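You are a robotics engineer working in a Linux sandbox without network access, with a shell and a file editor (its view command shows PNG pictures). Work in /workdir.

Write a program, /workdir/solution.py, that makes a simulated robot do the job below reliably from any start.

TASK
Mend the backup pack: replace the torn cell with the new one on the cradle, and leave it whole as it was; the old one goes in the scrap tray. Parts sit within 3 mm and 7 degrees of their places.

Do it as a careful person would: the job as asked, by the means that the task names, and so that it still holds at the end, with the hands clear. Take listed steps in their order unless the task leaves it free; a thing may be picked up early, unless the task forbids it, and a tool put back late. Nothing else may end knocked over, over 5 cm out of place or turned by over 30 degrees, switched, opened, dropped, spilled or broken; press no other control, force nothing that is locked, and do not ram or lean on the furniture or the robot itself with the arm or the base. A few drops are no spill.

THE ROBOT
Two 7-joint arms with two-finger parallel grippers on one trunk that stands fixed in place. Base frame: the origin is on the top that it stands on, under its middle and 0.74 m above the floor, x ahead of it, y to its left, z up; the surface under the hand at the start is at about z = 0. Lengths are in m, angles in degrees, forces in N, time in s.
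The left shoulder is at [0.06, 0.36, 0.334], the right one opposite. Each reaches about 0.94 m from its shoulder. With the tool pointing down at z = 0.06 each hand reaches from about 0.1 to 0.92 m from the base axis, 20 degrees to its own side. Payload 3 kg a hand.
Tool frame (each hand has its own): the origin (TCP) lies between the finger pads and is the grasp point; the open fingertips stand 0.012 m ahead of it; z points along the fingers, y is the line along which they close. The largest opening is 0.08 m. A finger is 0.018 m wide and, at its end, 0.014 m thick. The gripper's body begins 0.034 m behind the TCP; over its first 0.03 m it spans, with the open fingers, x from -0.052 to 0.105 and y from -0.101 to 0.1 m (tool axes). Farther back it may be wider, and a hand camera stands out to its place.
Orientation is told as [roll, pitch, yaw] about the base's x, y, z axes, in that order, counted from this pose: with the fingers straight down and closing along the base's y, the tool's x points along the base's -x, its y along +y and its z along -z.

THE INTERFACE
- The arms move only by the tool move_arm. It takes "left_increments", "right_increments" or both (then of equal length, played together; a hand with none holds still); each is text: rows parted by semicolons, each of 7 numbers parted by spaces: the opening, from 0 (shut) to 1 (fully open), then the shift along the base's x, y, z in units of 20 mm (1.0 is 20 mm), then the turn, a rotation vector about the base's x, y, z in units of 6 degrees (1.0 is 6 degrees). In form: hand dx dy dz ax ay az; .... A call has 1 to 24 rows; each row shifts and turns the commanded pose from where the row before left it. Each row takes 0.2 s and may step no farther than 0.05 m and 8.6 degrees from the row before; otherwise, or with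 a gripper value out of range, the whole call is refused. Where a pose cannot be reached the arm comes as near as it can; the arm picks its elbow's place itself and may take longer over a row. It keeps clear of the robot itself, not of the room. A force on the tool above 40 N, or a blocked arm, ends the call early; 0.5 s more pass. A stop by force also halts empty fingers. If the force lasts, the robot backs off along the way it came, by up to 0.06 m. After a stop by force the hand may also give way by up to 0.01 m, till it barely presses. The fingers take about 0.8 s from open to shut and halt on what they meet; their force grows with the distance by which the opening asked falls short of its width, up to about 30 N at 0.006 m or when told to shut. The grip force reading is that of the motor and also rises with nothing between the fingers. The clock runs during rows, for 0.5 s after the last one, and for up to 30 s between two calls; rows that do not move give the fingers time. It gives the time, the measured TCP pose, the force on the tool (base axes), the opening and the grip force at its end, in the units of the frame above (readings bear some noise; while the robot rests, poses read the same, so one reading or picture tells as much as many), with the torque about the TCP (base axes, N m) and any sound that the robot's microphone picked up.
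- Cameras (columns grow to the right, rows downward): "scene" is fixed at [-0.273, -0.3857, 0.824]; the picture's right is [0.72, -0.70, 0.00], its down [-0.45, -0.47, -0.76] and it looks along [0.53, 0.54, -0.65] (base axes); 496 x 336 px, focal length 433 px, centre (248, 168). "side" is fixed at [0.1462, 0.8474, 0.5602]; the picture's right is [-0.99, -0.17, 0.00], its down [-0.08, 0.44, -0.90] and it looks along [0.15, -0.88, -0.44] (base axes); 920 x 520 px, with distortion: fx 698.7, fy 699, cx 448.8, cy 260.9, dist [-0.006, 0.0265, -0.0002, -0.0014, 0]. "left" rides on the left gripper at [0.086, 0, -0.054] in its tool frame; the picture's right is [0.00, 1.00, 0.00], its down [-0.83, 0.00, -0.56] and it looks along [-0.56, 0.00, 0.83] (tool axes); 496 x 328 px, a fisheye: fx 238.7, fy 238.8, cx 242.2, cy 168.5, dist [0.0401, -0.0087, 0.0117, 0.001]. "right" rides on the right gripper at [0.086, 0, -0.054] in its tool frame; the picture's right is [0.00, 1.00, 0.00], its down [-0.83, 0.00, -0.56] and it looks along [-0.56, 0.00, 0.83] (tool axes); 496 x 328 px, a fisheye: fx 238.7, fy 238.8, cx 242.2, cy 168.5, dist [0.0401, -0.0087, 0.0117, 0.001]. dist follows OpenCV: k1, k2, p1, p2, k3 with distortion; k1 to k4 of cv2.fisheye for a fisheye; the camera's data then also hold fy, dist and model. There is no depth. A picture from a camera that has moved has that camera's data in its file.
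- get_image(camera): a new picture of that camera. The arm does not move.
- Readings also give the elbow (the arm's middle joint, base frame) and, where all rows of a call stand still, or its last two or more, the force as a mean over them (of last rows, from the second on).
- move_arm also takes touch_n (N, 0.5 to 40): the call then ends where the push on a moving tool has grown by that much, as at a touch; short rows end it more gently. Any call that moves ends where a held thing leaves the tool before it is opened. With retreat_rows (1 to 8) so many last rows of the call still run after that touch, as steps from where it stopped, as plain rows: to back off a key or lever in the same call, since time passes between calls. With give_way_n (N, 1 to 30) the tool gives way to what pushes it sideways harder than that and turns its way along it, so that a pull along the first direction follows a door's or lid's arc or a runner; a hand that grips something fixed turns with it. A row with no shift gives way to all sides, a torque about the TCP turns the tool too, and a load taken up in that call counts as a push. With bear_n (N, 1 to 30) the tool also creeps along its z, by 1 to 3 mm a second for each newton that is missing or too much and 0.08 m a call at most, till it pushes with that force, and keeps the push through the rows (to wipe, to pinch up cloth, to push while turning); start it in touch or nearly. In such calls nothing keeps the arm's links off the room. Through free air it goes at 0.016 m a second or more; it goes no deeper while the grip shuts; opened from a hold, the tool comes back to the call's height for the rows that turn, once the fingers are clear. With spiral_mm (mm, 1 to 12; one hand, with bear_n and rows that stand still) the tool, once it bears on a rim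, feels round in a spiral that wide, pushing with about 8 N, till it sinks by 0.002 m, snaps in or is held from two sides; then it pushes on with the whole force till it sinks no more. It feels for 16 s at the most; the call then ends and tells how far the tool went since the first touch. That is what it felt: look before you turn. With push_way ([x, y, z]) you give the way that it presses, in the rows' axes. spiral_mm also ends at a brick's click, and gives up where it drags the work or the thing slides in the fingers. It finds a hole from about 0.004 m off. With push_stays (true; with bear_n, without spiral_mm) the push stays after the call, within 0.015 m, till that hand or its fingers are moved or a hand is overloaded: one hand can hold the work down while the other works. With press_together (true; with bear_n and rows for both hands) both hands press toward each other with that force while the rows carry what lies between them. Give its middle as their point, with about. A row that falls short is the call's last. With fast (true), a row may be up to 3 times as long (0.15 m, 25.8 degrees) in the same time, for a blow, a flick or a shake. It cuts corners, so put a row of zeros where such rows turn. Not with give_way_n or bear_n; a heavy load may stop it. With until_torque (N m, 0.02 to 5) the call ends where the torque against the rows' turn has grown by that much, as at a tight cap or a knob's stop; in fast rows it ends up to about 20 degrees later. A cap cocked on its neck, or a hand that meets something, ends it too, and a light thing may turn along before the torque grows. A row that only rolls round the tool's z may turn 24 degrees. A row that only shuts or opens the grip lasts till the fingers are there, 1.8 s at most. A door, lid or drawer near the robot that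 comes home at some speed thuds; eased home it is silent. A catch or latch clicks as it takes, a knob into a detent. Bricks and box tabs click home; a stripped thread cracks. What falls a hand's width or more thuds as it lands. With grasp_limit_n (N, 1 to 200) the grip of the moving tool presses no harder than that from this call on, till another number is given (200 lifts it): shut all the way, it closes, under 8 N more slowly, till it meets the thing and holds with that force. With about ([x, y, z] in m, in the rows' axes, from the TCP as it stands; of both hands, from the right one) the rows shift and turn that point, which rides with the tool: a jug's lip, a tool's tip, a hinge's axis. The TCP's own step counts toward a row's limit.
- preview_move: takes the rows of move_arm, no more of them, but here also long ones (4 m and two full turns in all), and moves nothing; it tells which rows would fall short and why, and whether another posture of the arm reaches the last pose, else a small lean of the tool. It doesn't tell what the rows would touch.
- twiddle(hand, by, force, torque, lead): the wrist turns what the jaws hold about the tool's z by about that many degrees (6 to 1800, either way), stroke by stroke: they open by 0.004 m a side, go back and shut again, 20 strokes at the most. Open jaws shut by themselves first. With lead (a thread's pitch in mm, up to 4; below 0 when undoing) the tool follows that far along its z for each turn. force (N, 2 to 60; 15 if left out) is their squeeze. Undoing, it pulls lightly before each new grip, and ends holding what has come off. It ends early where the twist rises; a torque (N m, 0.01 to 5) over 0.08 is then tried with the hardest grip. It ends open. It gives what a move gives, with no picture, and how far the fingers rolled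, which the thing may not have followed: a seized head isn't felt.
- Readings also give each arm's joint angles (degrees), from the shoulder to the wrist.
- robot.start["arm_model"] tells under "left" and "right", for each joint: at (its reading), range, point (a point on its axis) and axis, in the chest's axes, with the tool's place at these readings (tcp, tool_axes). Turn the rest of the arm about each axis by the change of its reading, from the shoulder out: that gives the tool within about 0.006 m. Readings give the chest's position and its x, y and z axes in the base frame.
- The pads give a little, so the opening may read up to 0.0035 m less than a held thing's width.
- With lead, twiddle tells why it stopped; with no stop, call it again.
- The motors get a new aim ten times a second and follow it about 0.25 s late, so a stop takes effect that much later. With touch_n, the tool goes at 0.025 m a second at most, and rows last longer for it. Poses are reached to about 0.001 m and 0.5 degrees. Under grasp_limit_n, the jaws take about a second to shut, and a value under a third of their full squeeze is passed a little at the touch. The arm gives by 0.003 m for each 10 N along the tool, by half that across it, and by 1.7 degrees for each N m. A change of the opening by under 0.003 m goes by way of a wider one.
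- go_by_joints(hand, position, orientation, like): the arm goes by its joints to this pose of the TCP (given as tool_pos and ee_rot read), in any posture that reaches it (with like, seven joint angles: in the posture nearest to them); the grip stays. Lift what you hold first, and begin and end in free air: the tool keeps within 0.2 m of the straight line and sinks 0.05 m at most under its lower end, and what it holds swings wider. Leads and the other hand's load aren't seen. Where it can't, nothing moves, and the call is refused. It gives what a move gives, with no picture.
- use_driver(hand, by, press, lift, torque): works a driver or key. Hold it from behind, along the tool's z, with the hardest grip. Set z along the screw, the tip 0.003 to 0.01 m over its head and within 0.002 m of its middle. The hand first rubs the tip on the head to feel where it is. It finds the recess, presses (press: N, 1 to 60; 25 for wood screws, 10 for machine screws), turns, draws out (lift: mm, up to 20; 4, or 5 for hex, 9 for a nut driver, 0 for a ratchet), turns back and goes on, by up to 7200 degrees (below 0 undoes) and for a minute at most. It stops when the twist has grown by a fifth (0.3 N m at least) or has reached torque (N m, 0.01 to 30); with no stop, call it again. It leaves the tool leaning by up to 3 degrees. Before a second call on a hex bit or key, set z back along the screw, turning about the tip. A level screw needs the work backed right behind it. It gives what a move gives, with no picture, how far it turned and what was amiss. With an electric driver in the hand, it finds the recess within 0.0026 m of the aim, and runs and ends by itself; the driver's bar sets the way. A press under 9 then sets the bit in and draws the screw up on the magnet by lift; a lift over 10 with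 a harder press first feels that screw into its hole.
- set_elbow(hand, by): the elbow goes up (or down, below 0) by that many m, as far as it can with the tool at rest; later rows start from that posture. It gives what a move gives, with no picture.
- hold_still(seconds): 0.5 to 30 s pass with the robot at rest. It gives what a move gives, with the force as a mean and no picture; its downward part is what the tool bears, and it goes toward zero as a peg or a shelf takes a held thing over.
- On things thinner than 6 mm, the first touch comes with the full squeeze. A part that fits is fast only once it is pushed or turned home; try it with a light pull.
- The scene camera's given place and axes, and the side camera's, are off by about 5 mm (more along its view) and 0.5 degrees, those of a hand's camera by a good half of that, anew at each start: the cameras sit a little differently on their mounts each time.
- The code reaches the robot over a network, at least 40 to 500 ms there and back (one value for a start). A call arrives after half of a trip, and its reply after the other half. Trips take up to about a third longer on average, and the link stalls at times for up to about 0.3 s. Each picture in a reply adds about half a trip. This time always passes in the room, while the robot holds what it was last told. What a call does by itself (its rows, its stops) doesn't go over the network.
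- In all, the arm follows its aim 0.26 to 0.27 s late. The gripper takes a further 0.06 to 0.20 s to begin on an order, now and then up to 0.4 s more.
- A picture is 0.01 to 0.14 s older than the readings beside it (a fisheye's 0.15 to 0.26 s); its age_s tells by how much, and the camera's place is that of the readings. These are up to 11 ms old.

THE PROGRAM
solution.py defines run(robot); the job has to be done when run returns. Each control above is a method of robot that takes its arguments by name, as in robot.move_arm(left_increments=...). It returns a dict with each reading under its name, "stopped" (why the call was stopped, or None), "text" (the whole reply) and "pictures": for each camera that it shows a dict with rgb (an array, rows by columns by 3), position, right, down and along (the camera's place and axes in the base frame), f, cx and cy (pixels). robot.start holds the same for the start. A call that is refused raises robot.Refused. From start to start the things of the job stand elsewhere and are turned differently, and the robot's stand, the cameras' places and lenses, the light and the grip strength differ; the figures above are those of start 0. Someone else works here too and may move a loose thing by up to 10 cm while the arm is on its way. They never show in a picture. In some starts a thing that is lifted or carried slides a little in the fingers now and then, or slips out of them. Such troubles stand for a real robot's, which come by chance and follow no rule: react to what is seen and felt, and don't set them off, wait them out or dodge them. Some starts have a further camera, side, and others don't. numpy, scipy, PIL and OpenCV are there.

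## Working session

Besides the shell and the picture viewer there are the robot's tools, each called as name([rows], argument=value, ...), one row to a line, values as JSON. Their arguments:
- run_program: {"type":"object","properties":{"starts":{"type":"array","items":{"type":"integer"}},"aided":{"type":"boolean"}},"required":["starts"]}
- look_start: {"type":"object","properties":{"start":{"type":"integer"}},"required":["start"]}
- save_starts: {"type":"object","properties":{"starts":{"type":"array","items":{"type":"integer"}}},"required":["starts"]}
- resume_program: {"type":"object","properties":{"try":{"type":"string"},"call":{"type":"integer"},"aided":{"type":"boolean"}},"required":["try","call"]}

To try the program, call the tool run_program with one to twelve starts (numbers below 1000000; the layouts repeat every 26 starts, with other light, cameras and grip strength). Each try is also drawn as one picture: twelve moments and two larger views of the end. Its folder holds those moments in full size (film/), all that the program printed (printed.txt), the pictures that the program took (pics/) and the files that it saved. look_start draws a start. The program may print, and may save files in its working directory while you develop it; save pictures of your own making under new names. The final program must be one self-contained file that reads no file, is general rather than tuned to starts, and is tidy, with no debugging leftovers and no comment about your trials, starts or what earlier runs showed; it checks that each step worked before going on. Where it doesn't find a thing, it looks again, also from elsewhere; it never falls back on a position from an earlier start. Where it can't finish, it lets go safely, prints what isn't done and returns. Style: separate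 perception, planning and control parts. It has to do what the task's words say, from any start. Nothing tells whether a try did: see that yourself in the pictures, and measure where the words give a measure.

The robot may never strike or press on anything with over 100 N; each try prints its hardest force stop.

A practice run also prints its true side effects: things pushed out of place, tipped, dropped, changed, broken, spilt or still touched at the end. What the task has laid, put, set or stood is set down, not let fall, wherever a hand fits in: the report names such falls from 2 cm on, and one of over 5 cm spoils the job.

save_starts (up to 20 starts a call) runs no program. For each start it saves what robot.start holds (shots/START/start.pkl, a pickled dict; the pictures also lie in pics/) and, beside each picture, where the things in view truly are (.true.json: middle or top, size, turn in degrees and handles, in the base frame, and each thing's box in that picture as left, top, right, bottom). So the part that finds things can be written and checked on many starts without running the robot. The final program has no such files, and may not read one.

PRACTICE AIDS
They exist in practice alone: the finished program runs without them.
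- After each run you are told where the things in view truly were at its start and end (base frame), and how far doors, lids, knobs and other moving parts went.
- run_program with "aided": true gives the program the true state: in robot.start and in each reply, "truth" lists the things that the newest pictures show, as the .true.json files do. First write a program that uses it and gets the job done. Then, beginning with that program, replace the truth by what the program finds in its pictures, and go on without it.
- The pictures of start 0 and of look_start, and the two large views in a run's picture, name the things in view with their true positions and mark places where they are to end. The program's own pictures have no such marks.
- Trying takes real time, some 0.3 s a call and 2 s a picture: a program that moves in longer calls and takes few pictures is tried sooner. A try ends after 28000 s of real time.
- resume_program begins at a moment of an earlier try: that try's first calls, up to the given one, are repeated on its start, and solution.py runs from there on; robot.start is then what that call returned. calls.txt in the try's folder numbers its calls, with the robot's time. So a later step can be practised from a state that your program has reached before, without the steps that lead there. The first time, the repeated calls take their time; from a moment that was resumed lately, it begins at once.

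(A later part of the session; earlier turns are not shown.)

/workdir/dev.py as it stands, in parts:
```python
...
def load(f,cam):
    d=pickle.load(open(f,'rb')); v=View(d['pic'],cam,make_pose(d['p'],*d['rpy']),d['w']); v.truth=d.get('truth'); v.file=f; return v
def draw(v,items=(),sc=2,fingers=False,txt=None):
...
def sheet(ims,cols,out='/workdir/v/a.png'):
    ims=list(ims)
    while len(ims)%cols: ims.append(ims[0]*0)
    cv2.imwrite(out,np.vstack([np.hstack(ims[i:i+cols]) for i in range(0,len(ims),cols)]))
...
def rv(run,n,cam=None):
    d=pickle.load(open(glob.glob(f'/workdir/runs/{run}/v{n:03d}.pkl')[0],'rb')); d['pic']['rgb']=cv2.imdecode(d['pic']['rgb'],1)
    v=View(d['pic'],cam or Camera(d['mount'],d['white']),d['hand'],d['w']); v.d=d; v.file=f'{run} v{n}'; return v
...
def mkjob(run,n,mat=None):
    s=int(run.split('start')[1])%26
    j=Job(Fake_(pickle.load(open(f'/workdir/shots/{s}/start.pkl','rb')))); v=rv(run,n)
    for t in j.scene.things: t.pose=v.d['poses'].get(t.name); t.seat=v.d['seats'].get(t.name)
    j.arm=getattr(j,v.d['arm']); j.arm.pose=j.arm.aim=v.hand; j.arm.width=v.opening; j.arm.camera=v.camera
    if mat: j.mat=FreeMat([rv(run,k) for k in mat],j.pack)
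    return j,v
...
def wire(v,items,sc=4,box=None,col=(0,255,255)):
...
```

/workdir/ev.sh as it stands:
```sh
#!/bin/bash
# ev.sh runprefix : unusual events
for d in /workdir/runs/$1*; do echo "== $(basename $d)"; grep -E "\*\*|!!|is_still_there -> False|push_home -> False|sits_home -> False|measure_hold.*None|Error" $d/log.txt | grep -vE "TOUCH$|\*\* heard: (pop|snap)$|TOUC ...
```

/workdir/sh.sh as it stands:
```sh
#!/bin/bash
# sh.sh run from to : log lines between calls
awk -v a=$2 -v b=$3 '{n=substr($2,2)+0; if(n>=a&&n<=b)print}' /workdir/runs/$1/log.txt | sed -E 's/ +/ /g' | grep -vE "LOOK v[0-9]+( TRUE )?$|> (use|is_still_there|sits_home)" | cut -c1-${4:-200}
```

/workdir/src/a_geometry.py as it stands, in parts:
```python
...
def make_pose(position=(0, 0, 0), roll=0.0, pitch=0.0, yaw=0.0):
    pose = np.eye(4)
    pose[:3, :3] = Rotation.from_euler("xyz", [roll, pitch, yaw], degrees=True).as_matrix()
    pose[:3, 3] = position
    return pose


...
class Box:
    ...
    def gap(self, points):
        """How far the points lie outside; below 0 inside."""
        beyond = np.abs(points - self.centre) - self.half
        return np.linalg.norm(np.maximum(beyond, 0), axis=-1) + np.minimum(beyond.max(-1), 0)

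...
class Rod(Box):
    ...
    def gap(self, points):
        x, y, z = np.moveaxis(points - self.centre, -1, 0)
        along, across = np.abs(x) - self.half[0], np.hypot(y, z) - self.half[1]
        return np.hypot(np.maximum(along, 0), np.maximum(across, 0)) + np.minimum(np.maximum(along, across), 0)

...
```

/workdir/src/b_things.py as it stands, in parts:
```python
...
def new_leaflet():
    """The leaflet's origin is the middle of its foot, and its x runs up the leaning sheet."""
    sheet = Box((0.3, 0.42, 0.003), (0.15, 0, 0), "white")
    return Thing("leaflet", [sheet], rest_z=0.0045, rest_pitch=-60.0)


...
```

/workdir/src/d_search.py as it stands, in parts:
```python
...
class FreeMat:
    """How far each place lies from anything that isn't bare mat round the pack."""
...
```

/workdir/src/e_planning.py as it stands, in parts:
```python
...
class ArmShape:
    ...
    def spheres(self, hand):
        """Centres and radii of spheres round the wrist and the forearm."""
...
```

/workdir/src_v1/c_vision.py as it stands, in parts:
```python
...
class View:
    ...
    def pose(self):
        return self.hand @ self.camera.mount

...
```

run_program(starts=[9,10,11,12,13,14,15,16,17,18,19,20], aided=true)

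```text
start 9: the program ran to its end; ended at 575 s after 376 calls; force stops 0; side effects: none; picture: runs/012_start9/film.png
truly, at the start (base frame, m): cell middle [0.164, 0.233, 0.017], turned -67.0 degrees; pack lid middle [0.298, 0.07, 0.049], turned -90.0 degrees; scrap top [0.253, -0.15, 0.004], turned -90.0 degrees; pack leaflet middle [0.538, -0.051, 0.133], turned -102.0 degrees; scrap tray middle [0.253, -0.15, 0.013], turned -90.0 degrees; suction cup middle [0.238, 0.633, 0.018], turned -90.0 degrees; thumb nut middle [0.433, -0.39, 0.007], turned -90.0 degrees
truly, at the end (base frame, m): cell middle [0.297, 0.054, 0.017], turned -90.0 degrees; pack lid middle [0.298, 0.07, 0.049], turned -90.0 degrees; torn cell middle [0.267, -0.136, 0.013], turned -75.0 degrees; scrap top [0.253, -0.15, 0.004], turned -90.0 degrees; pack leaflet middle [0.538, -0.051, 0.133], turned -102.0 degrees; cradle middle [0.164, 0.234, 0.008], turned -67.0 degrees; scrap tray middle [0.253, -0.15, 0.013], turned -90.0 degrees
The new cell is in, the pack is closed and the torn cell lies in the scrap tray.

start 10: the program ran to its end; ended at 671 s after 473 calls; force stops 0; side effects: none; picture: runs/012_start10/film.png
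truly, at the start (base frame, m): cell middle [0.311, 0.22, 0.017], turned -110.0 degrees; pack lid middle [0.348, -0.03, 0.049], turned -90.0 degrees; scrap top [0.303, -0.25, 0.004], turned -90.0 degrees; pack leaflet middle [0.547, -0.04, 0.133], turned -92.0 degrees; cradle middle [0.311, 0.221, 0.008], turned -110.0 degrees; thumb nut middle [0.483, -0.49, 0.007], turned -90.0 degrees
truly, at the end (base frame, m): cell middle [0.348, 0.018, 0.017], turned -90.0 degrees; cell middle [0.349, -0.014, 0.017], turned -90.0 degrees; cell middle [0.347, -0.046, 0.017], turned -90.0 degrees; cell middle [0.349, -0.077, 0.017], turned -90.0 degrees; cell clip middle [0.326, -0.03, 0.032], turned -90.0 degrees; cell clip middle [0.37, -0.03, 0.032], turned -90.0 degrees; pack lid middle [0.348, -0.03, 0.049], turned -90.0 degrees; torn cell middle [0.303, -0.249, 0.013], turned -90.0 degrees; scrap top [0.303, -0.25, 0.004], turned -90.0 degrees; pack leaflet middle [0.547, -0.04, 0.133], turned -92.0 degrees; scrap tray middle [0.303, -0.25, 0.013], turned -90.0 degrees; cradle middle [0.311, 0.221, 0.008], turned -110.0 degrees
Trying again: the torn cell slipped out of the fingers.
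Trying again: the near clip slipped out of the fingers.
Trying again: the board doesn't go home.
The new cell is in, the pack is closed and the torn cell lies in the scrap tray.

start 11: the program ran to its end; ended at 289 s after 180 calls; force stops 10, the hardest at 40 N; side effects: none; picture: runs/012_start11/film.png
truly, at the start (base frame, m): cell middle [0.135, 0.129, 0.017], turned -88.0 degrees; pack lid middle [0.248, 0.02, 0.049], turned -90.0 degrees; scrap top [0.203, -0.2, 0.004], turned -90.0 degrees; pack leaflet middle [0.468, 0.106, 0.133], turned -99.0 degrees; scrap tray middle [0.203, -0.2, 0.013], turned -90.0 degrees
truly, at the end (base frame, m): cell middle [0.248, 0.068, 0.017], turned -90.0 degrees; cell middle [0.248, 0.036, 0.017], turned -90.0 degrees; cell middle [0.135, 0.129, 0.017], turned -88.0 degrees; cell middle [0.248, -0.028, 0.017], turned -90.0 degrees; cell clip middle [0.476, -0.22, 0.006], turned -90.0 degrees; cell clip middle [0.55, -0.22, 0.006], turned -89.0 degrees; protection board middle [0.389, -0.198, 0.009], turned -90.0 degrees; pack lid middle [0.296, 0.28, 0.035], turned -90.0 degrees; torn cell middle [0.248, 0.004, 0.017], turned -90.0 degrees; scrap top [0.203, -0.2, 0.004], turned -90.0 degrees
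Trying again: the hand fell short of where it was sent.
Trying again: the hand fell short of where it was sent.
Trying again: the hand fell short of where it was sent.
Trying again: the hand fell short of where it was sent.
Trying again: the hand fell short of where it was sent.
Trying again: the hand fell short of where it was sent.
Trying again: the hand fell short of where it was sent.
Trying again: the hand fell short of where it was sent.
Stopped: the hand fell short of where it was sent. Not done: take off the far clip; find the torn cell; put the torn cell in the scrap tray; fit the new cell; fit the far clip; fit the near clip; fit the board; fit the lid.

start 12: the program ran to its end; ended at 571 s after 347 calls; force stops 0; side effects: none; picture: runs/012_start12/film.png
truly, at the start (base frame, m): cell middle [0.32, 0.207, 0.017], turned -80.0 degrees; pack lid middle [0.348, -0.03, 0.049], turned -90.0 degrees; scrap top [0.303, -0.25, 0.004], turned -90.0 degrees; cradle middle [0.32, 0.208, 0.008], turned -80.0 degrees; pack leaflet middle [0.623, -0.092, 0.133], turned -92.0 degrees; thumb nut middle [0.483, -0.49, 0.007], turned -90.0 degrees; thumb nut middle [0.483, -0.555, 0.007], turned -90.0 degrees; lower holder middle [0.408, -0.525, 0.043], turned -90.0 degrees
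truly, at the end (base frame, m): cell middle [0.348, -0.046, 0.017], turned -90.0 degrees; pack lid middle [0.348, -0.03, 0.049], turned -90.0 degrees; torn cell middle [0.304, -0.251, 0.013], turned -90.0 degrees; scrap top [0.303, -0.25, 0.004], turned -90.0 degrees; pack leaflet middle [0.623, -0.092, 0.133], turned -92.0 degrees; scrap tray middle [0.303, -0.25, 0.013], turned -90.0 degrees; cradle middle [0.32, 0.207, 0.008], turned -80.0 degrees
The new cell is in, the pack is closed and the torn cell lies in the scrap tray.

start 13: the program ran to its end; ended at 604 s after 400 calls; force stops 0; side effects: none; picture: runs/012_start13/film.png
truly, at the start (base frame, m): cell middle [0.216, 0.172, 0.017], turned -82.0 degrees; pack lid middle [0.348, -0.03, 0.049], turned -90.0 degrees; scrap top [0.303, -0.25, 0.004], turned -90.0 degrees; pack leaflet middle [0.615, 0.073, 0.133], turned -91.0 degrees; thumb nut middle [0.483, -0.49, 0.007], turned -90.0 degrees; thumb nut middle [0.483, -0.555, 0.007], turned -90.0 degrees; lower holder middle [0.408, -0.525, 0.043], turned -90.0 degrees; module cell middle [0.303, -0.488, 0.037], turned 51.0 degrees; scrap tray middle [0.303, -0.25, 0.013], turned -90.0 degrees
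truly, at the end (base frame, m): cell middle [0.348, 0.018, 0.017], turned -90.0 degrees; cell middle [0.349, -0.014, 0.017], turned -90.0 degrees; cell middle [0.347, -0.046, 0.017], turned -90.0 degrees; cell middle [0.349, -0.077, 0.017], turned -90.0 degrees; cell clip middle [0.326, -0.03, 0.032], turned -90.0 degrees; cell clip middle [0.37, -0.03, 0.032], turned -90.0 degrees; protection board middle [0.348, -0.03, 0.05], turned -90.0 degrees; pack lid middle [0.348, -0.03, 0.049], turned -90.0 degrees; torn cell middle [0.301, -0.251, 0.013], turned -90.0 degrees; scrap top [0.303, -0.25, 0.004], turned -90.0 degrees; pack leaflet middle [0.615, 0.073, 0.133], turned -91.0 degrees; scrap tray middle [0.303, -0.25, 0.013], turned -90.0 degrees; cradle middle [0.216, 0.173, 0.008], turned -82.0 degrees
Trying again: the lid slipped out of the fingers.
Trying again: the lid slipped out of the fingers.
The new cell is in, the pack is closed and the torn cell lies in the scrap tray.

start 14: the program ran to its end; ended at 484 s after 341 calls; force stops 0; side effects: none; picture: runs/012_start14/film.png
truly, at the start (base frame, m): cell middle [0.279, 0.281, 0.017], turned -106.0 degrees; pack lid middle [0.298, 0.02, 0.049], turned -90.0 degrees; scrap top [0.253, -0.2, 0.004], turned -90.0 degrees; pack leaflet middle [0.512, -0.047, 0.133], turned -77.0 degrees; cradle middle [0.28, 0.282, 0.008], turned -106.0 degrees; thumb nut middle [0.433, -0.44, 0.007], turned -90.0 degrees
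truly, at the end (base frame, m): cell middle [0.298, 0.068, 0.017], turned -90.0 degrees; cell middle [0.298, 0.036, 0.017], turned -90.0 degrees; cell middle [0.297, 0.004, 0.017], turned -90.0 degrees; cell middle [0.299, -0.027, 0.017], turned -90.0 degrees; cell clip middle [0.276, 0.02, 0.032], turned -90.0 degrees; cell clip middle [0.32, 0.02, 0.032], turned -90.0 degrees; protection board middle [0.298, 0.02, 0.05], turned -90.0 degrees; pack lid middle [0.298, 0.02, 0.049], turned -90.0 degrees; torn cell middle [0.254, -0.201, 0.013], turned -90.0 degrees; scrap top [0.253, -0.2, 0.004], turned -90.0 degrees; pack leaflet middle [0.512, -0.047, 0.133], turned -77.0 degrees; scrap tray middle [0.253, -0.2, 0.013], turned -90.0 degrees; cradle middle [0.279, 0.281, 0.008], turned -106.0 degrees
The new cell is in, the pack is closed and the torn cell lies in the scrap tray.

start 15: the program ran to its end; ended at 532 s after 375 calls; force stops 0; side effects: none; picture: runs/012_start15/film.png
truly, at the start (base frame, m): cell middle [0.376, 0.222, 0.017], turned -63.0 degrees; pack lid middle [0.348, -0.03, 0.049], turned -90.0 degrees; scrap top [0.303, -0.25, 0.004], turned -90.0 degrees; pack leaflet middle [0.536, -0.141, 0.133], turned -89.0 degrees; cradle middle [0.376, 0.223, 0.008], turned -63.0 degrees; scrap tray middle [0.303, -0.25, 0.013], turned -90.0 degrees; thumb nut middle [0.483, -0.49, 0.007], turned -90.0 degrees; module cell middle [0.303, -0.488, 0.037], turned 51.0 degrees; lower holder middle [0.408, -0.525, 0.043], turned -90.0 degrees
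truly, at the end (base frame, m): cell middle [0.348, 0.018, 0.017], turned -90.0 degrees; cell middle [0.349, -0.015, 0.017], turned -90.0 degrees; cell middle [0.347, -0.047, 0.017], turned -90.0 degrees; cell middle [0.349, -0.077, 0.017], turned -90.0 degrees; cell clip middle [0.37, -0.03, 0.032], turned -90.0 degrees; protection board middle [0.348, -0.03, 0.05], turned -90.0 degrees; pack lid middle [0.348, -0.03, 0.049], turned -90.0 degrees; torn cell middle [0.301, -0.25, 0.013], turned -90.0 degrees; scrap top [0.303, -0.25, 0.004], turned -90.0 degrees; pack leaflet middle [0.536, -0.141, 0.133], turned -89.0 degrees; scrap tray middle [0.303, -0.25, 0.013], turned -90.0 degrees; cradle middle [0.376, 0.222, 0.008], turned -64.0 degrees
The new cell is in, the pack is closed and the torn cell lies in the scrap tray.

start 16: the program ran to its end; ended at 548 s after 370 calls; force stops 0; side effects: none; picture: runs/012_start16/film.png
truly, at the start (base frame, m): cell middle [0.173, 0.21, 0.017], turned -78.0 degrees; pack lid middle [0.348, 0.02, 0.049], turned -90.0 degrees; scrap top [0.303, -0.2, 0.004], turned -90.0 degrees; pack leaflet middle [0.536, -0.056, 0.133], turned -90.0 degrees; scrap tray middle [0.303, -0.2, 0.013], turned -90.0 degrees; thumb nut middle [0.483, -0.44, 0.007], turned -90.0 degrees; cradle middle [0.172, 0.21, 0.008], turned -78.0 degrees
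truly, at the end (base frame, m): cell middle [0.347, 0.005, 0.017], turned -90.0 degrees; pack lid middle [0.348, 0.02, 0.049], turned -90.0 degrees; torn cell middle [0.317, -0.199, 0.013], turned -90.0 degrees; scrap top [0.303, -0.2, 0.004], turned -90.0 degrees; pack leaflet middle [0.536, -0.056, 0.133], turned -90.0 degrees; scrap tray middle [0.303, -0.2, 0.013], turned -90.0 degrees; cradle middle [0.173, 0.21, 0.008], turned -78.0 degrees
The new cell is in, the pack is closed and the torn cell lies in the scrap tray.

start 17: the program ran to its end; ended at 387 s after 265 calls; force stops 9, the hardest at 40 N; side effects: none; picture: runs/012_start17/film.png
truly, at the start (base frame, m): cell middle [0.095, 0.12, 0.017], turned -112.0 degrees; pack lid middle [0.248, -0.03, 0.049], turned -90.0 degrees; scrap top [0.203, -0.25, 0.004], turned -90.0 degrees; pack leaflet middle [0.438, 0.058, 0.133], turned -94.0 degrees; thumb nut middle [0.383, -0.49, 0.007], turned -90.0 degrees; thumb nut middle [0.383, -0.555, 0.007], turned -90.0 degrees; lower holder middle [0.308, -0.525, 0.043], turned -90.0 degrees; scrap tray middle [0.203, -0.25, 0.013], turned -90.0 degrees; module cell middle [0.203, -0.488, 0.037], turned 51.0 degrees; module cell middle [0.203, -0.526, 0.037], turned -43.0 degrees; module cell middle [0.163, -0.488, 0.037], turned -90.0 degrees; module cell middle [0.203, -0.564, 0.037], turned 145.0 degrees
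truly, at the end (base frame, m): cell middle [0.248, 0.018, 0.017], turned -90.0 degrees; cell middle [0.248, -0.014, 0.017], turned -90.0 degrees; cell middle [0.549, -0.32, 0.009], turned -91.0 degrees; cell middle [0.248, -0.079, 0.017], turned -90.0 degrees; cell clip middle [0.145, 0.04, 0.006], turned -120.0 degrees; cell clip middle [0.476, -0.258, 0.006], turned -90.0 degrees; protection board middle [0.4, -0.259, 0.009], turned -90.0 degrees; pack lid middle [0.265, 0.22, 0.035], turned -90.0 degrees; torn cell middle [0.201, -0.25, 0.013], turned 165.0 degrees; scrap top [0.203, -0.25, 0.004], turned -90.0 degrees; thumb nut middle [0.383, -0.49, 0.007], turned -90.0 degrees; thumb nut middle [0.383, -0.555, 0.007], turned -90.0 degrees
Trying again: the new cell slipped out of the fingers.
Trying again: the hand fell short of where it was sent.
Trying again: the hand fell short of where it was sent.
Trying again: the hand fell short of where it was sent.
Trying again: the hand fell short of where it was sent.
Trying again: the hand fell short of where it was sent.
Trying again: the hand fell short of where it was sent.
Trying again: the hand fell short of where it was sent.
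Stopped: the hand fell short of where it was sent. Not done: fit the new cell; fit the far clip; fit the near clip; fit the board; fit the lid.

start 18: the program ran to its end; ended at 579 s after 375 calls; force stops 1, the hardest at 40 N; side effects: none; picture: runs/012_start18/film.png
truly, at the start (base frame, m): cell middle [0.105, 0.126, 0.017], turned -115.0 degrees; pack lid middle [0.298, 0.02, 0.049], turned -90.0 degrees; scrap top [0.253, -0.2, 0.004], turned -90.0 degrees; pack leaflet middle [0.531, 0.134, 0.133], turned -102.0 degrees; thumb nut middle [0.433, -0.44, 0.007], turned -90.0 degrees; thumb nut middle [0.433, -0.505, 0.007], turned -90.0 degrees; lower holder middle [0.358, -0.475, 0.043], turned -90.0 degrees
truly, at the end (base frame, m): cell middle [0.298, 0.068, 0.017], turned -90.0 degrees; cell middle [0.298, 0.037, 0.017], turned -90.0 degrees; cell middle [0.297, 0.005, 0.017], turned -90.0 degrees; cell middle [0.298, -0.027, 0.017], turned -90.0 degrees; cell clip middle [0.276, 0.02, 0.032], turned -90.0 degrees; cell clip middle [0.32, 0.02, 0.032], turned -90.0 degrees; protection board middle [0.298, 0.02, 0.05], turned -90.0 degrees; pack lid middle [0.298, 0.02, 0.049], turned -90.0 degrees; torn cell middle [0.252, -0.2, 0.013], turned -90.0 degrees; scrap top [0.253, -0.2, 0.004], turned -90.0 degrees; pack leaflet middle [0.531, 0.134, 0.133], turned -102.0 degrees; scrap tray middle [0.253, -0.2, 0.013], turned -90.0 degrees; cradle middle [0.105, 0.126, 0.008], turned -115.0 degrees
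The new cell is in, the pack is closed and the torn cell lies in the scrap tray.

start 19: the program ran to its end; ended at 503 s after 351 calls; force stops 0; side effects: none; picture: runs/012_start19/film.png
truly, at the start (base frame, m): cell middle [0.108, 0.146, 0.017], turned -54.0 degrees; pack lid middle [0.248, -0.03, 0.049], turned -90.0 degrees; scrap top [0.203, -0.25, 0.004], turned -90.0 degrees; pack leaflet middle [0.446, -0.157, 0.133], turned -94.0 degrees; scrap tray middle [0.203, -0.25, 0.013], turned -90.0 degrees; thumb nut middle [0.383, -0.49, 0.007], turned -90.0 degrees; lower holder middle [0.308, -0.525, 0.043], turned -90.0 degrees; module cell middle [0.203, -0.488, 0.037], turned 51.0 degrees; thumb nut middle [0.383, -0.555, 0.007], turned -90.0 degrees
truly, at the end (base frame, m): cell middle [0.247, -0.046, 0.017], turned -90.0 degrees; pack lid middle [0.248, -0.03, 0.049], turned -90.0 degrees; torn cell middle [0.204, -0.25, 0.013], turned 164.0 degrees; scrap top [0.203, -0.25, 0.004], turned -90.0 degrees; pack leaflet middle [0.446, -0.159, 0.133], turned -94.0 degrees; scrap tray middle [0.203, -0.25, 0.013], turned -90.0 degrees; cradle middle [0.107, 0.146, 0.008], turned -54.0 degrees
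The new cell is in, the pack is closed and the torn cell lies in the scrap tray.

start 20: the program ran to its end; ended at 750 s after 476 calls; force stops 0; side effects: none; picture: runs/012_start20/film.png
truly, at the start (base frame, m): cell middle [0.223, 0.236, 0.017], turned -88.0 degrees; pack lid middle [0.298, 0.07, 0.049], turned -90.0 degrees; scrap top [0.253, -0.15, 0.004], turned -90.0 degrees; pack leaflet middle [0.504, 0.166, 0.133], turned -84.0 degrees; scrap tray middle [0.253, -0.15, 0.013], turned -90.0 degrees
truly, at the end (base frame, m): cell middle [0.298, 0.053, 0.017], turned -90.0 degrees; pack lid middle [0.298, 0.07, 0.049], turned -90.0 degrees; torn cell middle [0.268, -0.136, 0.013], turned -75.0 degrees; scrap top [0.253, -0.15, 0.004], turned -90.0 degrees; pack leaflet middle [0.504, 0.166, 0.133], turned -84.0 degrees; cradle middle [0.223, 0.237, 0.008], turned -88.0 degrees; scrap tray middle [0.253, -0.15, 0.013], turned -90.0 degrees
Trying again: the board slipped out of the fingers.
Trying again: the board slipped out of the fingers.
Trying again: the board slipped out of the fingers.
The new cell is in, the pack is closed and the torn cell lies in the scrap tray.
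```

```bash
cd /workdir; ./ev.sh 012 7 150 | grep -v "Mishap in \(seat\|park\|put_in_tray\): the .* slipped"
```

```text
== 012_start10
 264.7 #170 . l n5 p[347.9, -45.7, 40.8] F[0.5, -0.5, 0.0] w0.0 ** stopped in row 5 (left hand): the held thing left the tool
 264.7 #170 !! Mishap in pick_up: the torn cell slipped out of the fingers
 470.4 #315 . r n14 p[352.7, 56.9, 99.6] F[-0.3, -0.5, 0.9] w0.0 ** heard: thud | stopped in row 11 (right hand): the held thing left the tool
 524.2 #359 = is_still_there -> False
 544.0 #383 = measure_hold(v69, board, [0.6 0.0 -7.3|0.0 -0.1 0.0]) -> None cpu 1.6
 550.8 #387 = measure_hold(v70, board, [0.6 0.0 -7.3|0.0 -0.1 0.0]) -> None cpu 1.7
== 012_start11
 218.2 #123 . r n6 T p[475.6, -219.4, 14.0] F[1.1, -0.1, -0.4] w10.9 ** stopped in row 3 (right hand): the force on the tool passed its limit at 40 N 
 253.6 #143 . r n17 p[549.5, -220.7, 372.3] F[0.2, 0.5, -1.4] w11.0 ** stopped in row 5 (right hand): the force on the tool passed its limit at 40 N (
 253.6 #143 !! Mishap in park: the hand fell short of where it was sent
 257.0 #147 . r n16 p[550.2, -218.9, 377.7] F[-2.4, -0.4, -0.4] w11.0 ** stopped in row 4 (right hand): the force on the tool passed its limit at 40 N
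 257.0 #147 !! Mishap in park: the hand fell short of where it was sent
 260.6 #151 . r n16 p[549.7, -219.4, 377.2] F[-2.4, 0.1, -0.6] w11.0 ** stopped in row 4 (right hand): the force on the tool passed its limit at 40 N 
 260.6 #151 !! Mishap in park: the hand fell short of where it was sent
== 012_start12
== 012_start13
 114.4 #68 . r n15 p[401.4, 219.2, 115.3] F[-0.4, -0.5, -1.2] w0.3 ** stopped in row 15 (right hand): the held thing left the tool
 542.4 #360 !! Mishap in pick_up: the lid slipped out of the fingers
 543.4 #361 . r n3 p[400.1, 222.8, 113.6] F[-0.2, -0.3, 0.3] w0.0 ** stopped in row 2 (right hand): the held thing left the tool
== 012_start14
== 012_start15
== 012_start16
== 012_start17
 212.8 #143 . r n8 T p[475.7, -259.0, 20.5] F[-0.2, 0.7, 0.3] w11.2 ** the right forearm leant on something, up to 5 N
 322.1 #209 . r n5 p[96.3, 121.4, 42.0] F[0.3, -0.7, 0.2] w0.3 ** stopped in row 5 (right hand): the held thing left the tool
 322.1 #209 !! Mishap in pick_up: the new cell slipped out of the fingers
 358.3 #232 . r n20 p[549.3, -318.4, 261.2] F[-1.6, 0.8, -1.2] w64.6 ** stopped in row 12 (right hand): the force on the tool passed its limit at 40 N
 358.3 #232 !! Mishap in park: the hand fell short of where it was sent
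 361.1 #236 . r n12 p[549.6, -318.5, 265.7] F[-2.5, 0.2, -1.4] w64.6 ** stopped in row 4 (right hand): the force on the tool passed its limit at 40 N 
 361.1 #236 !! Mishap in park: the hand fell short of where it was sent
== 012_start18
 106.8 #63 . r n5 p[297.8, 21.3, 80.0] F[0.5, 0.2, 1.8] w14.0 ** stopped in row 2 (right hand): the force on the tool passed its limit at 40 N (the re
 336.6 #206 = measure_hold(v35, new cell, [-0.5 0.0 -10.9|0.0 -22.1 180.0]) -> None
 341.8 #210 = measure_hold(v36, new cell, [-0.5 0.0 -10.9|0.0 -22.1 180.0]) -> None cpu 1.1
== 012_start19
== 012_start20
 178.7 #96 . r n9 p[176.6, 62.1, 70.2] F[-0.3, 0.1, -0.5] w0.1 ** stopped in row 9 (right hand): the held thing left the tool
 213.9 #118 !! Mishap in pick_up: the board slipped out of the fingers
 214.9 #119 . r n10 p[213.5, 64.1, 34.3] F[-0.8, -0.4, 0.4] w0.0 ** stopped in row 1 (right hand): the held thing left the tool
 531.3 #328 . r n9 p[273.4, 66.1, 119.0] F[-0.5, 0.1, 0.4] w0.1 ** stopped in row 9 (right hand): the held thing left the tool
 556.1 #345 = is_still_there -> False
== 012_start9
```

```bash
cd /workdir && C='s/ F\[[^]]*\]//'; ./sh.sh 012_start11 139 143 190 | grep -v "fit (" | sed -E "$C"; grep "search.*leaflet" runs/012_start1[17]/log.txt | sed -E 's/.*start(..).*->/\1/'; ./sh.sh 012_start17 225 232 190| grep -v "fit (" | sed -E "$C"; ./sh.sh 012_start18 61 64 330;  ./sh.sh 012_start11 121 124 230; python - <<'E'
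from dev import *
L=lambda v:[(new_leaflet().solids,v.d['poses']['leaflet'])]
import subprocess
ims=[wire(v,L(v),2) for v in (rv('012_start11',5),rv('012_start17',5))]
for v,r in zip((rv('012_start11',5),rv('012_start17',5)),('012_start11','012_start17')): v.d=rv(r,12).d; ims.append(wire(v,L(v),2))
sheet(ims[2:],2)
E
```

```text
 243.6 #139 LOOK v24 TRUE cell clip [0.268, 0.019, 0.077] y-90.0 t0
 243.6 #139 = measure_hold(v24, far clip, [0.3 0.0 -1.1|0.0 -0.0 0.0]) -> [-0.4 0.5 -0.1|0.1 1.4 0.1]
 243.6 #140 > park([550.0 -220.0 13.3|0.0 0.0 90.0])
 251.8 #142 . r n24 p[493.6, -172.0, 385.2] r[0.1, -1.1, 89.8] w11.0 
 253.6 #143 . r n17 p[549.5, -220.7, 372.3] r[-0.2, -1.4, 89.8] w11.0 ** stopped in row 5 (right hand): the force on the tool passed its limit at 40 N (the readings are fro
 253.6 #143 !! Mishap in park: the hand fell short of where it was sent
11 [370.2 122.0 1.9|-0.2 -60.0 -8.7]
11 [376.2 121.7 3.6|-0.5 -60.0 -8.4]
11 [372.8 121.8 6.5|-0.0 -60.0 -9.0]
17 [339.5 61.0 0.4|1.3 -60.0 -4.6]
17 [342.7 67.9 5.4|2.5 -60.0 -5.9]
17 [342.1 62.1 4.3|1.7 -60.0 -4.9]
 343.8 #225 . r n3 p[97.7, 122.5, 25.8] r[1.8, 12.0, 68.4] w64.6 
 345.4 #226 . r n5 p[97.0, 122.7, 41.4] r[1.8, 12.0, 68.4] w64.6 
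 346.6 #227 . r n3 p[97.3, 122.7, 71.2] r[1.8, 12.0, 68.4] w64.6 
 346.6 #228 LOOK v38 TRUE cell [0.096, 0.12, 0.062] y-112.0 t90; cradle [0.095, 0.12, 0.008] y-112.0 t0
 346.6 #228 = measure_hold(v38, new cell, [-0.6 0.0 -10.3|0.0 0.0 -90.0]) -> [-0.6 -0.4 -10.1|-0.0 -0.2 -89.7]
 346.6 #228 > set_aside(new cell, ([247.6 -45.6 17.0|0.0 0.0 -0.6]))
 346.6 #229 > park([550.0 -320.0 9.1|0.0 0.0 -0.6])
 355.3 #231 . r n24 p[374.8, -148.6, 271.6] r[0.9, 4.8, 81.0] w64.6 
 358.3 #232 . r n20 p[549.3, -318.4, 261.2] r[0.5, 0.1, 88.9] w64.6 ** stopped in row 12 (right hand): the force on the tool passed its limit at 40 N (the readings are fro
 358.3 #232 !! Mishap in park: the hand fell short of where it was sent
 103.8 #61 . r n7 T p[296.9, 20.9, 78.6] r[-0.2, 0.2, 89.8] F[-0.3, -0.4, -0.3] w27.7 
 105.7 #62 . r n3 p[297.0, 20.8, 78.5] r[-0.2, 0.2, 89.9] F[0.2, -1.4, 1.4] w14.0 ** heard: pop
 106.8 #63 . r n5 p[297.8, 21.3, 80.0] r[-0.1, 0.2, 89.9] F[0.5, 0.2, 1.8] w14.0 ** stopped in row 2 (right hand): the force on the tool passed its limit at 40 N (the readings are from after the stop); the commanded pose is now the measured one
 108.2 #64 . r n3 p[296.0, 20.5, 109.1] r[-0.2, 0.2, 89.8] F[0.3, -0.8, -1.9] w14.0 
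 214.4 #121 . r n3 p[474.1, -218.0, 47.2] r[0.0, 0.2, 90.2] F[0.7, 0.8, 0.1] w10.9 
 216.8 #122 . r n8 T p[474.4, -218.9, 18.8] r[0.0, 0.2, 90.2] F[-0.1, -0.8, 0.1] w10.9 
 218.2 #123 . r n6 T p[475.6, -219.4, 14.0] r[0.0, 0.2, 90.2] F[1.1, -0.1, -0.4] w10.9 ** stopped in row 3 (right hand): the force on the tool passed its limit at 40 N (the readings are from after the stop); the commanded pose is 
 219.9 #124 . r n3 p[475.6, -219.4, 14.0] r[0.0, 0.2, 90.2] F[-0.7, -1.0, -0.4] w25.0 
```

View /workdir/runs/012_start11/film.png

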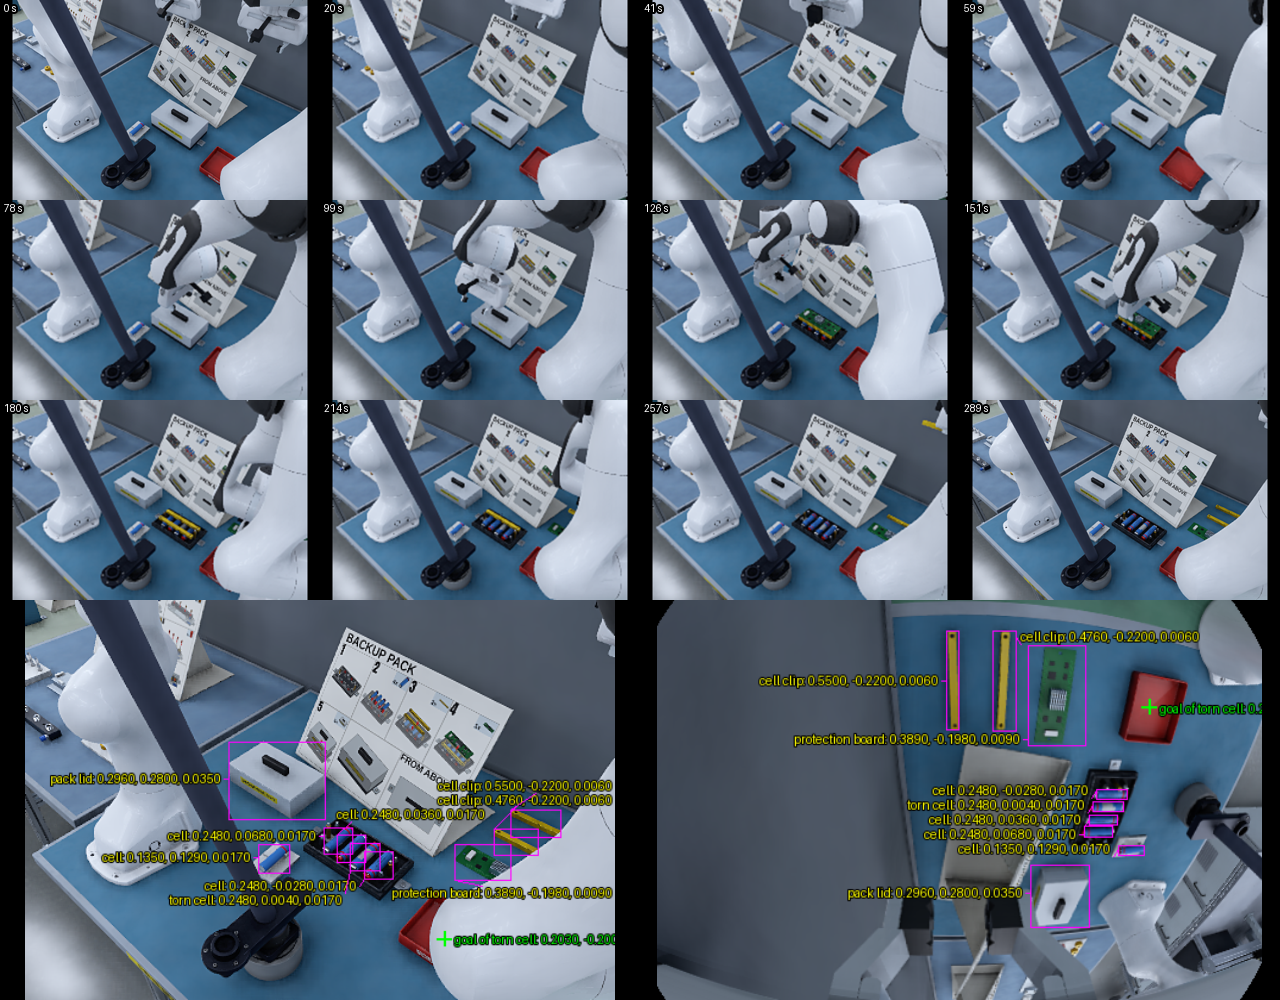

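```bash
cd /workdir && ls runs/012_start17/film/ | tr '\n' ' '; sed -n 143,146p runs/012_start17/calls.txt | cut -c1-200; python - <<'E'
from dev import *
ims=[]
for r,n in (('012_start17',5),('012_start11',0)):
    v=rv(r,n); P=rv(r,14).d['poses']['leaflet']; ims.append(wire(v,[(new_leaflet().solids,P)],2))
r='012_start17'
for n in range(18,40):
    v=rv(r,n)
    if abs(v.hand[0,3]-.475)<.01 or abs(v.hand[0,3]-.4)<.01: ims.append(wire(v,[(new_leaflet().solids,v.d['poses']['leaflet'])],2))
f=sorted(glob.glob('runs/012_start17/film/*'))
ims=ims[:3]+[cv2.resize(cv2.imread(f[6]),(992,656))]
sheet(ims,2)
E
```

```text
00_0s.png 01_27s.png 02_44s.png 03_71s.png 04_91s.png 05_120s.png 06_148s.png 07_184s.png 08_217s.png 09_273s.png 10_325s.png 11_387s.png 143 212.8 s move_arm
144 214.1 s move_arm
145 215.7 s move_arm
146 217.4 s move_armTraceback (most recent call last):
  File "<stdin>", line 7, in <module>
  File "/workdir/dev.py", line 45, in rv
    d=pickle.load(open(glob.glob(f'/workdir/runs/{run}/v{n:03d}.pkl')[0],'rb')); d['pic']['rgb']=cv2.imdecode(d['pic']['rgb'],1)
                       ~~~~~~~~~~~~~~~~~~~~~~~~~~~~~~~~~~~~~~~~~~~~~~^^^
IndexError: list index out of range
```

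View /workdir/v/a.png

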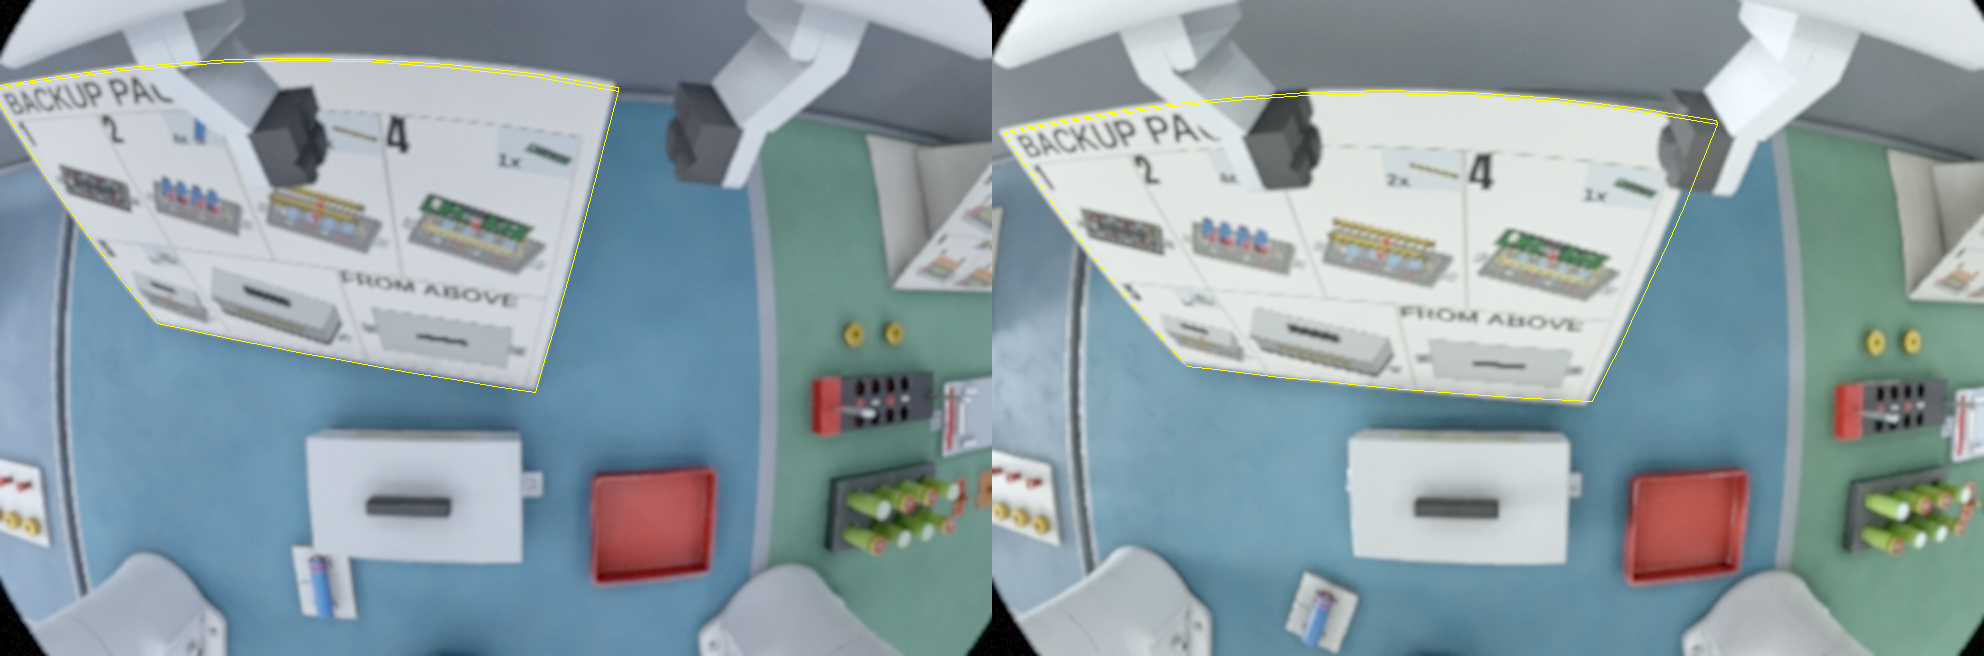

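```bash
cd /workdir && python - <<'E'
from dev import *
a=cv2.imread('runs/012_start17/film/08_217s.png'); b=cv2.imread('runs/012_start17/film/07_184s.png'); print(a.shape)
cv2.imwrite('v/a.png',np.hstack([a,b]))
j,v=mkjob('012_start17',24); h=make_pose((.4757,-.259,.0205),yaw=90); c,r=j.right.shape.spheres(h); print((j.leaflet.gap(c)-r).round(3), c.round(3)[[3,5,10,12]])
E
./sh.sh 012_start17 139 147 140 | grep -E "\. r"; grep -c "hardest press" runs/012_start17/log.txt; python -c "
import pickle;d=pickle.load(open('/workdir/shots/17/start.pkl','rb'));print(d['arm_model']['left']); print(d['text'][:900])"
```

```text
(400, 640, 3)
[0.074 0.067 0.058 0.052 0.065 0.081 0.109 0.144 0.187 0.236 0.034 0.077
 0.121] [[ 0.476 -0.259  0.238]
 [ 0.39  -0.28   0.227]
 [ 0.372 -0.207  0.227]
 [ 0.33  -0.217  0.339]]
 206.4 #139 . r n24 p[474.3, -261.2, 213.2] r[0.0, -1.7, 90.0] F[0.6, 0.2, 0.5] w11.2 
 208.5 #140 . r n7 p[474.5, -261.7, 63.2] r[0.0, -1.7, 90.0] F[0.0, -0.3, -1.0] w11.2 
 210.6 #142 . r n3 p[474.6, -259.6, 47.0] r[-0.2, -1.0, 89.5] F[0.0, 0.8, -0.1] w11.2 
 212.8 #143 . r n8 T p[475.7, -259.0, 20.5] r[-0.2, -1.0, 89.5] F[-0.2, 0.7, 0.3] w11.2 ** the right forearm leant on something, up to 5 N
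 214.1 #144 . r n6 T p[475.5, -258.3, 14.4] r[-0.2, -1.0, 89.5] F[-0.1, -1.2, -0.6] w11.2 ** the right forearm leant on something, up to 6 N
 215.7 #145 . r n3 p[475.6, -258.4, 14.5] r[-0.2, -1.0, 89.5] F[0.0, 0.1, 1.2] w25.0 
 217.4 #146 . r n5 p[475.2, -258.8, 30.1] r[-0.2, -1.0, 89.5] F[0.1, 0.3, 0.0] w25.0 
 218.6 #147 . r n3 p[475.6, -258.5, 63.8] r[-0.2, -1.0, 89.5] F[-0.4, 0.8, -0.6] w25.0 
0
{'at': [25.15, 3.54, 4.26, 115.15, -0.3, 61.31, 29.57], 'range': [[-164.0, 164.0], [-99.0, 99.0], [-164.0, 164.0], [6.0, 174.0], [-164.0, 164.0], [-33.0, 179.0], [-209.0, 119.0]], 'point': [[0.06, 0.36, 0.0], [0.06, 0.36, 0.0], [0.0777, 0.3517, 0.3154], [0.1494, 0.3113, 0.3103], [0.4771, 0.126, 0.1984], [0.4771, 0.126, 0.1984], [0.5537, 0.0826, 0.0914]], 'axis': [[0.0, 0.0, -1.0], [0.4249, 0.9052, 0.0], [-0.056, 0.0263, -0.9981], [0.491, 0.8712, -0.0046], [-0.7632, 0.4326, 0.48], [0.4931, 0.8699, 0.0], [0.0, 0.0, 1.0]], 'slides': [False, False, False, False, False, False, False], 'tcp': [0.5537, 0.0826, -0.0086], 'tool_axes': [[-1.0, -0.0005, 0.0], [-0.0005, 1.0, 0.0], [0.0, 0.0, -1.0]]}
clock: 0.0
left_tool_pos: [0.5538, 0.0829, 0.3256]
left_ee_rot: [0.0, 0.0, 0.0]
left_wrist_force: [0.0, 0.6, -0.8]
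left_ft_torque: [0.0, 0.01, 0.0]
left_gripper_width: 0.08
left_gripper_force: 0.0
left_joint angles: [25.1, 3.5, 4.3, 115.2, -0.3, 61.3, 29.6]
left_elbow: [0.1487, 0.3107, 0.6461]
right_tool_pos: [0.4693, -0.305, 0.2866]
right_ee_rot: [0.0, 0.0, 0.1]
right_wrist_force: [-0.2, -0.1, -0.4]
right_ft_torque: [-0.03, 0.0, -0.01]
right_gripper_width: 0.0801
right_gripper_force: 0.1
right_joint angles: [4.3, -20.1, 3.3, 147.1, 1.4, 53.0, 6.5]
right_elbow: [0.029, -0.3574, 0.6582]
chest position: [0.0001, -0.0001, 0.334]
chest axes: [[1.0, 0.0004, 0.0], [-0.0004, 1.0, 0.0], [0.0, 0.0, 1.0]]
```

View /workdir/v/a.png

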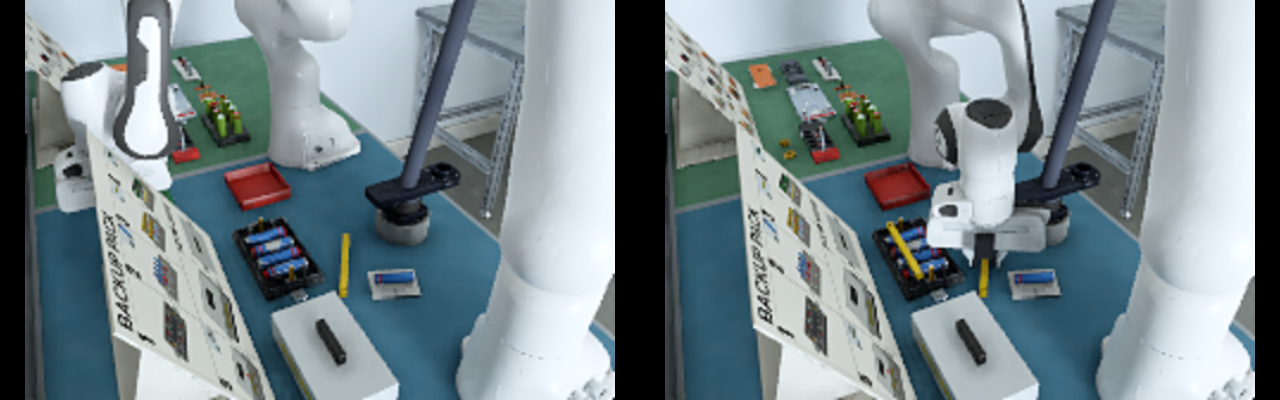

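```bash
cd /workdir && ./sh.sh 012_start10 346 384 170 | grep -vE "\. r |choose|search\(" | head -24; python - <<'E'
from dev import *
ims=[]
for s,cam in ((0,'side'),(17,'side'),(6,'side'),(11,'scene')):
    d=pickle.load(open(f'shots/{s}/start.pkl','rb'))
    if cam not in d['pictures']: continue
    ims.append(cv2.resize(d['pictures'][cam]['rgb'][:,:,::-1],(992,560)))
ims=ims[:2]
for r,n,name in (('012_start10',69,'board'),('012_start18',35,'new cell')):
    j,v=mkjob(r,n); t=[t for t in j.scene.things if t.name==name][0]; ims.append(draw(v,[(t.solids,t.pose)])[:560])
sheet(ims,2)
for r in ('012_start11','012_start17','012_start10','012_start9','012_start19','012_start14'):
    j,v=mkjob(r,10); hi=[k for k in range(10) if rv(r,k).hand[2,3]>.3]; m=FreeMat([rv(r,k,rv(r,k+3-(k-1 in hi)).camera) for k in hi],j.pack)
    xy=np.argwhere(m.room>0)*.005+m.low-j.pack.pose[:2,3]; print(r,xy.min(0).round(3),xy.max(0).round(3),np.percentile(xy,[0.2,99.8],axis=0).round(3).tolist())
E
```

```text
 514.3 #349 LOOK v64 TRUE cell clip [0.326, -0.03, 0.032] y-90.0 t0
 514.3 #349 fit (v64) near clip n=1 [325.7 -30.0 41.3|-0.1 0.9 90.1] share 0.93 like 1.00
 514.3 #349 = sits_home -> True
 514.3 #349 = seat -> True
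 514.3 #349 > move(board, ., .)
 514.3 #349 > pick_up(board, .)
 517.4 #353 fit (v65) board n=2 None share 0.00 like 0.00
 517.4 #353 > find_again(board)
 524.2 #359 fit (v66,v67) board n=32 [117.1 216.4 15.1|0.8 0.0 90.9] share 0.89 like 1.00
 524.2 #359 = search_anyhow((v66,v67), board, [206.0 180.5 15.0|0.0 0.0 89.9], ()) -> [116.9 216.3 15.0|0.0 0.0 90.9] cpu 1.7
 524.2 #359 = is_still_there -> False
 524.2 #360 preview: right hand would fall short: row 4, 5 (row 4: the arm would meet the robot's body; short by 0.035 m and 0.0 degrees; no clear posture reaches the las
 524.2 #361 preview: right hand would fall short: row 6, 7 (row 6: the arm would meet the robot's body; short by 0.035 m and 0.0 degrees; no clear posture reaches the las
 524.2 #362 preview: right hand would fall short: row 6, 7 (row 6: the arm would meet the robot's body; short by 0.035 m and 0.0 degrees; no clear posture reaches the las
 524.2 #363 preview: right hand would fall short: row 4, 5 (row 4: the arm would meet the robot's body; short by 0.036 m and 0.0 degrees; no clear posture reaches the las
 524.2 #364 preview: right hand would fall short: row 6, 7 (row 6: the arm would meet the robot's body; short by 0.035 m and 0.0 degrees; no clear posture reaches the las
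 524.2 #365 preview: right hand would fall short: row 6, 7 (row 6: the arm would meet the robot's body; short by 0.034 m and 0.0 degrees; no clear posture reaches the las
 524.2 #366 preview: right hand would fall short: row 4, 5 (row 4: the arm would meet the robot's body; short by 0.035 m and 0.0 degrees; no clear posture reaches the las
 524.2 #367 preview: right hand would fall short: row 6, 7 (row 6: the arm would meet the robot's body; short by 0.035 m and 0.0 degrees; no clear posture reaches the las
 524.2 #368 preview: right hand would fall short: row 6, 7 (row 6: the arm would meet the robot's body; short by 0.035 m and 0.0 degrees; no clear posture reaches the las
 524.2 #369 preview: right hand would fall short: row 4, 5 (row 4: the arm would meet the robot's body; short by 0.036 m and 0.0 degrees; no clear posture reaches the las
 524.2 #370 preview: right hand would fall short: row 6, 7 (row 6: the arm would meet the robot's body; short by 0.035 m and 0.0 degrees; no clear posture reaches the las
 524.2 #371 preview: right hand would fall short: row 6, 7 (row 6: the arm would meet the robot's body; short by 0.034 m and 0.0 degrees; no clear posture reaches the las
 533.3 #375 LOOK v68 TRUE protection board [0.117, 0.217, 0.009] y-89.0 t0
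012_start11 [-0.248 -0.34 ] [0.392 0.475] [[-0.248, -0.34], [0.386, 0.47]]
012_start17 [-0.248 -0.34 ] [0.382 0.475] [[-0.248, -0.335], [0.382, 0.475]]
012_start10 [-0.348 -0.34 ] [0.377 0.465] [[-0.348, -0.335], [0.362, 0.465]]
012_start9 [-0.298 -0.34 ] [0.387 0.465] [[-0.298, -0.34], [0.382, 0.46]]
012_start19 [-0.248 -0.345] [0.387 0.47 ] [[-0.248, -0.345], [0.387, 0.47]]
012_start14 [-0.298 -0.345] [0.382 0.475] [[-0.298, -0.345], [0.367, 0.475]]
```

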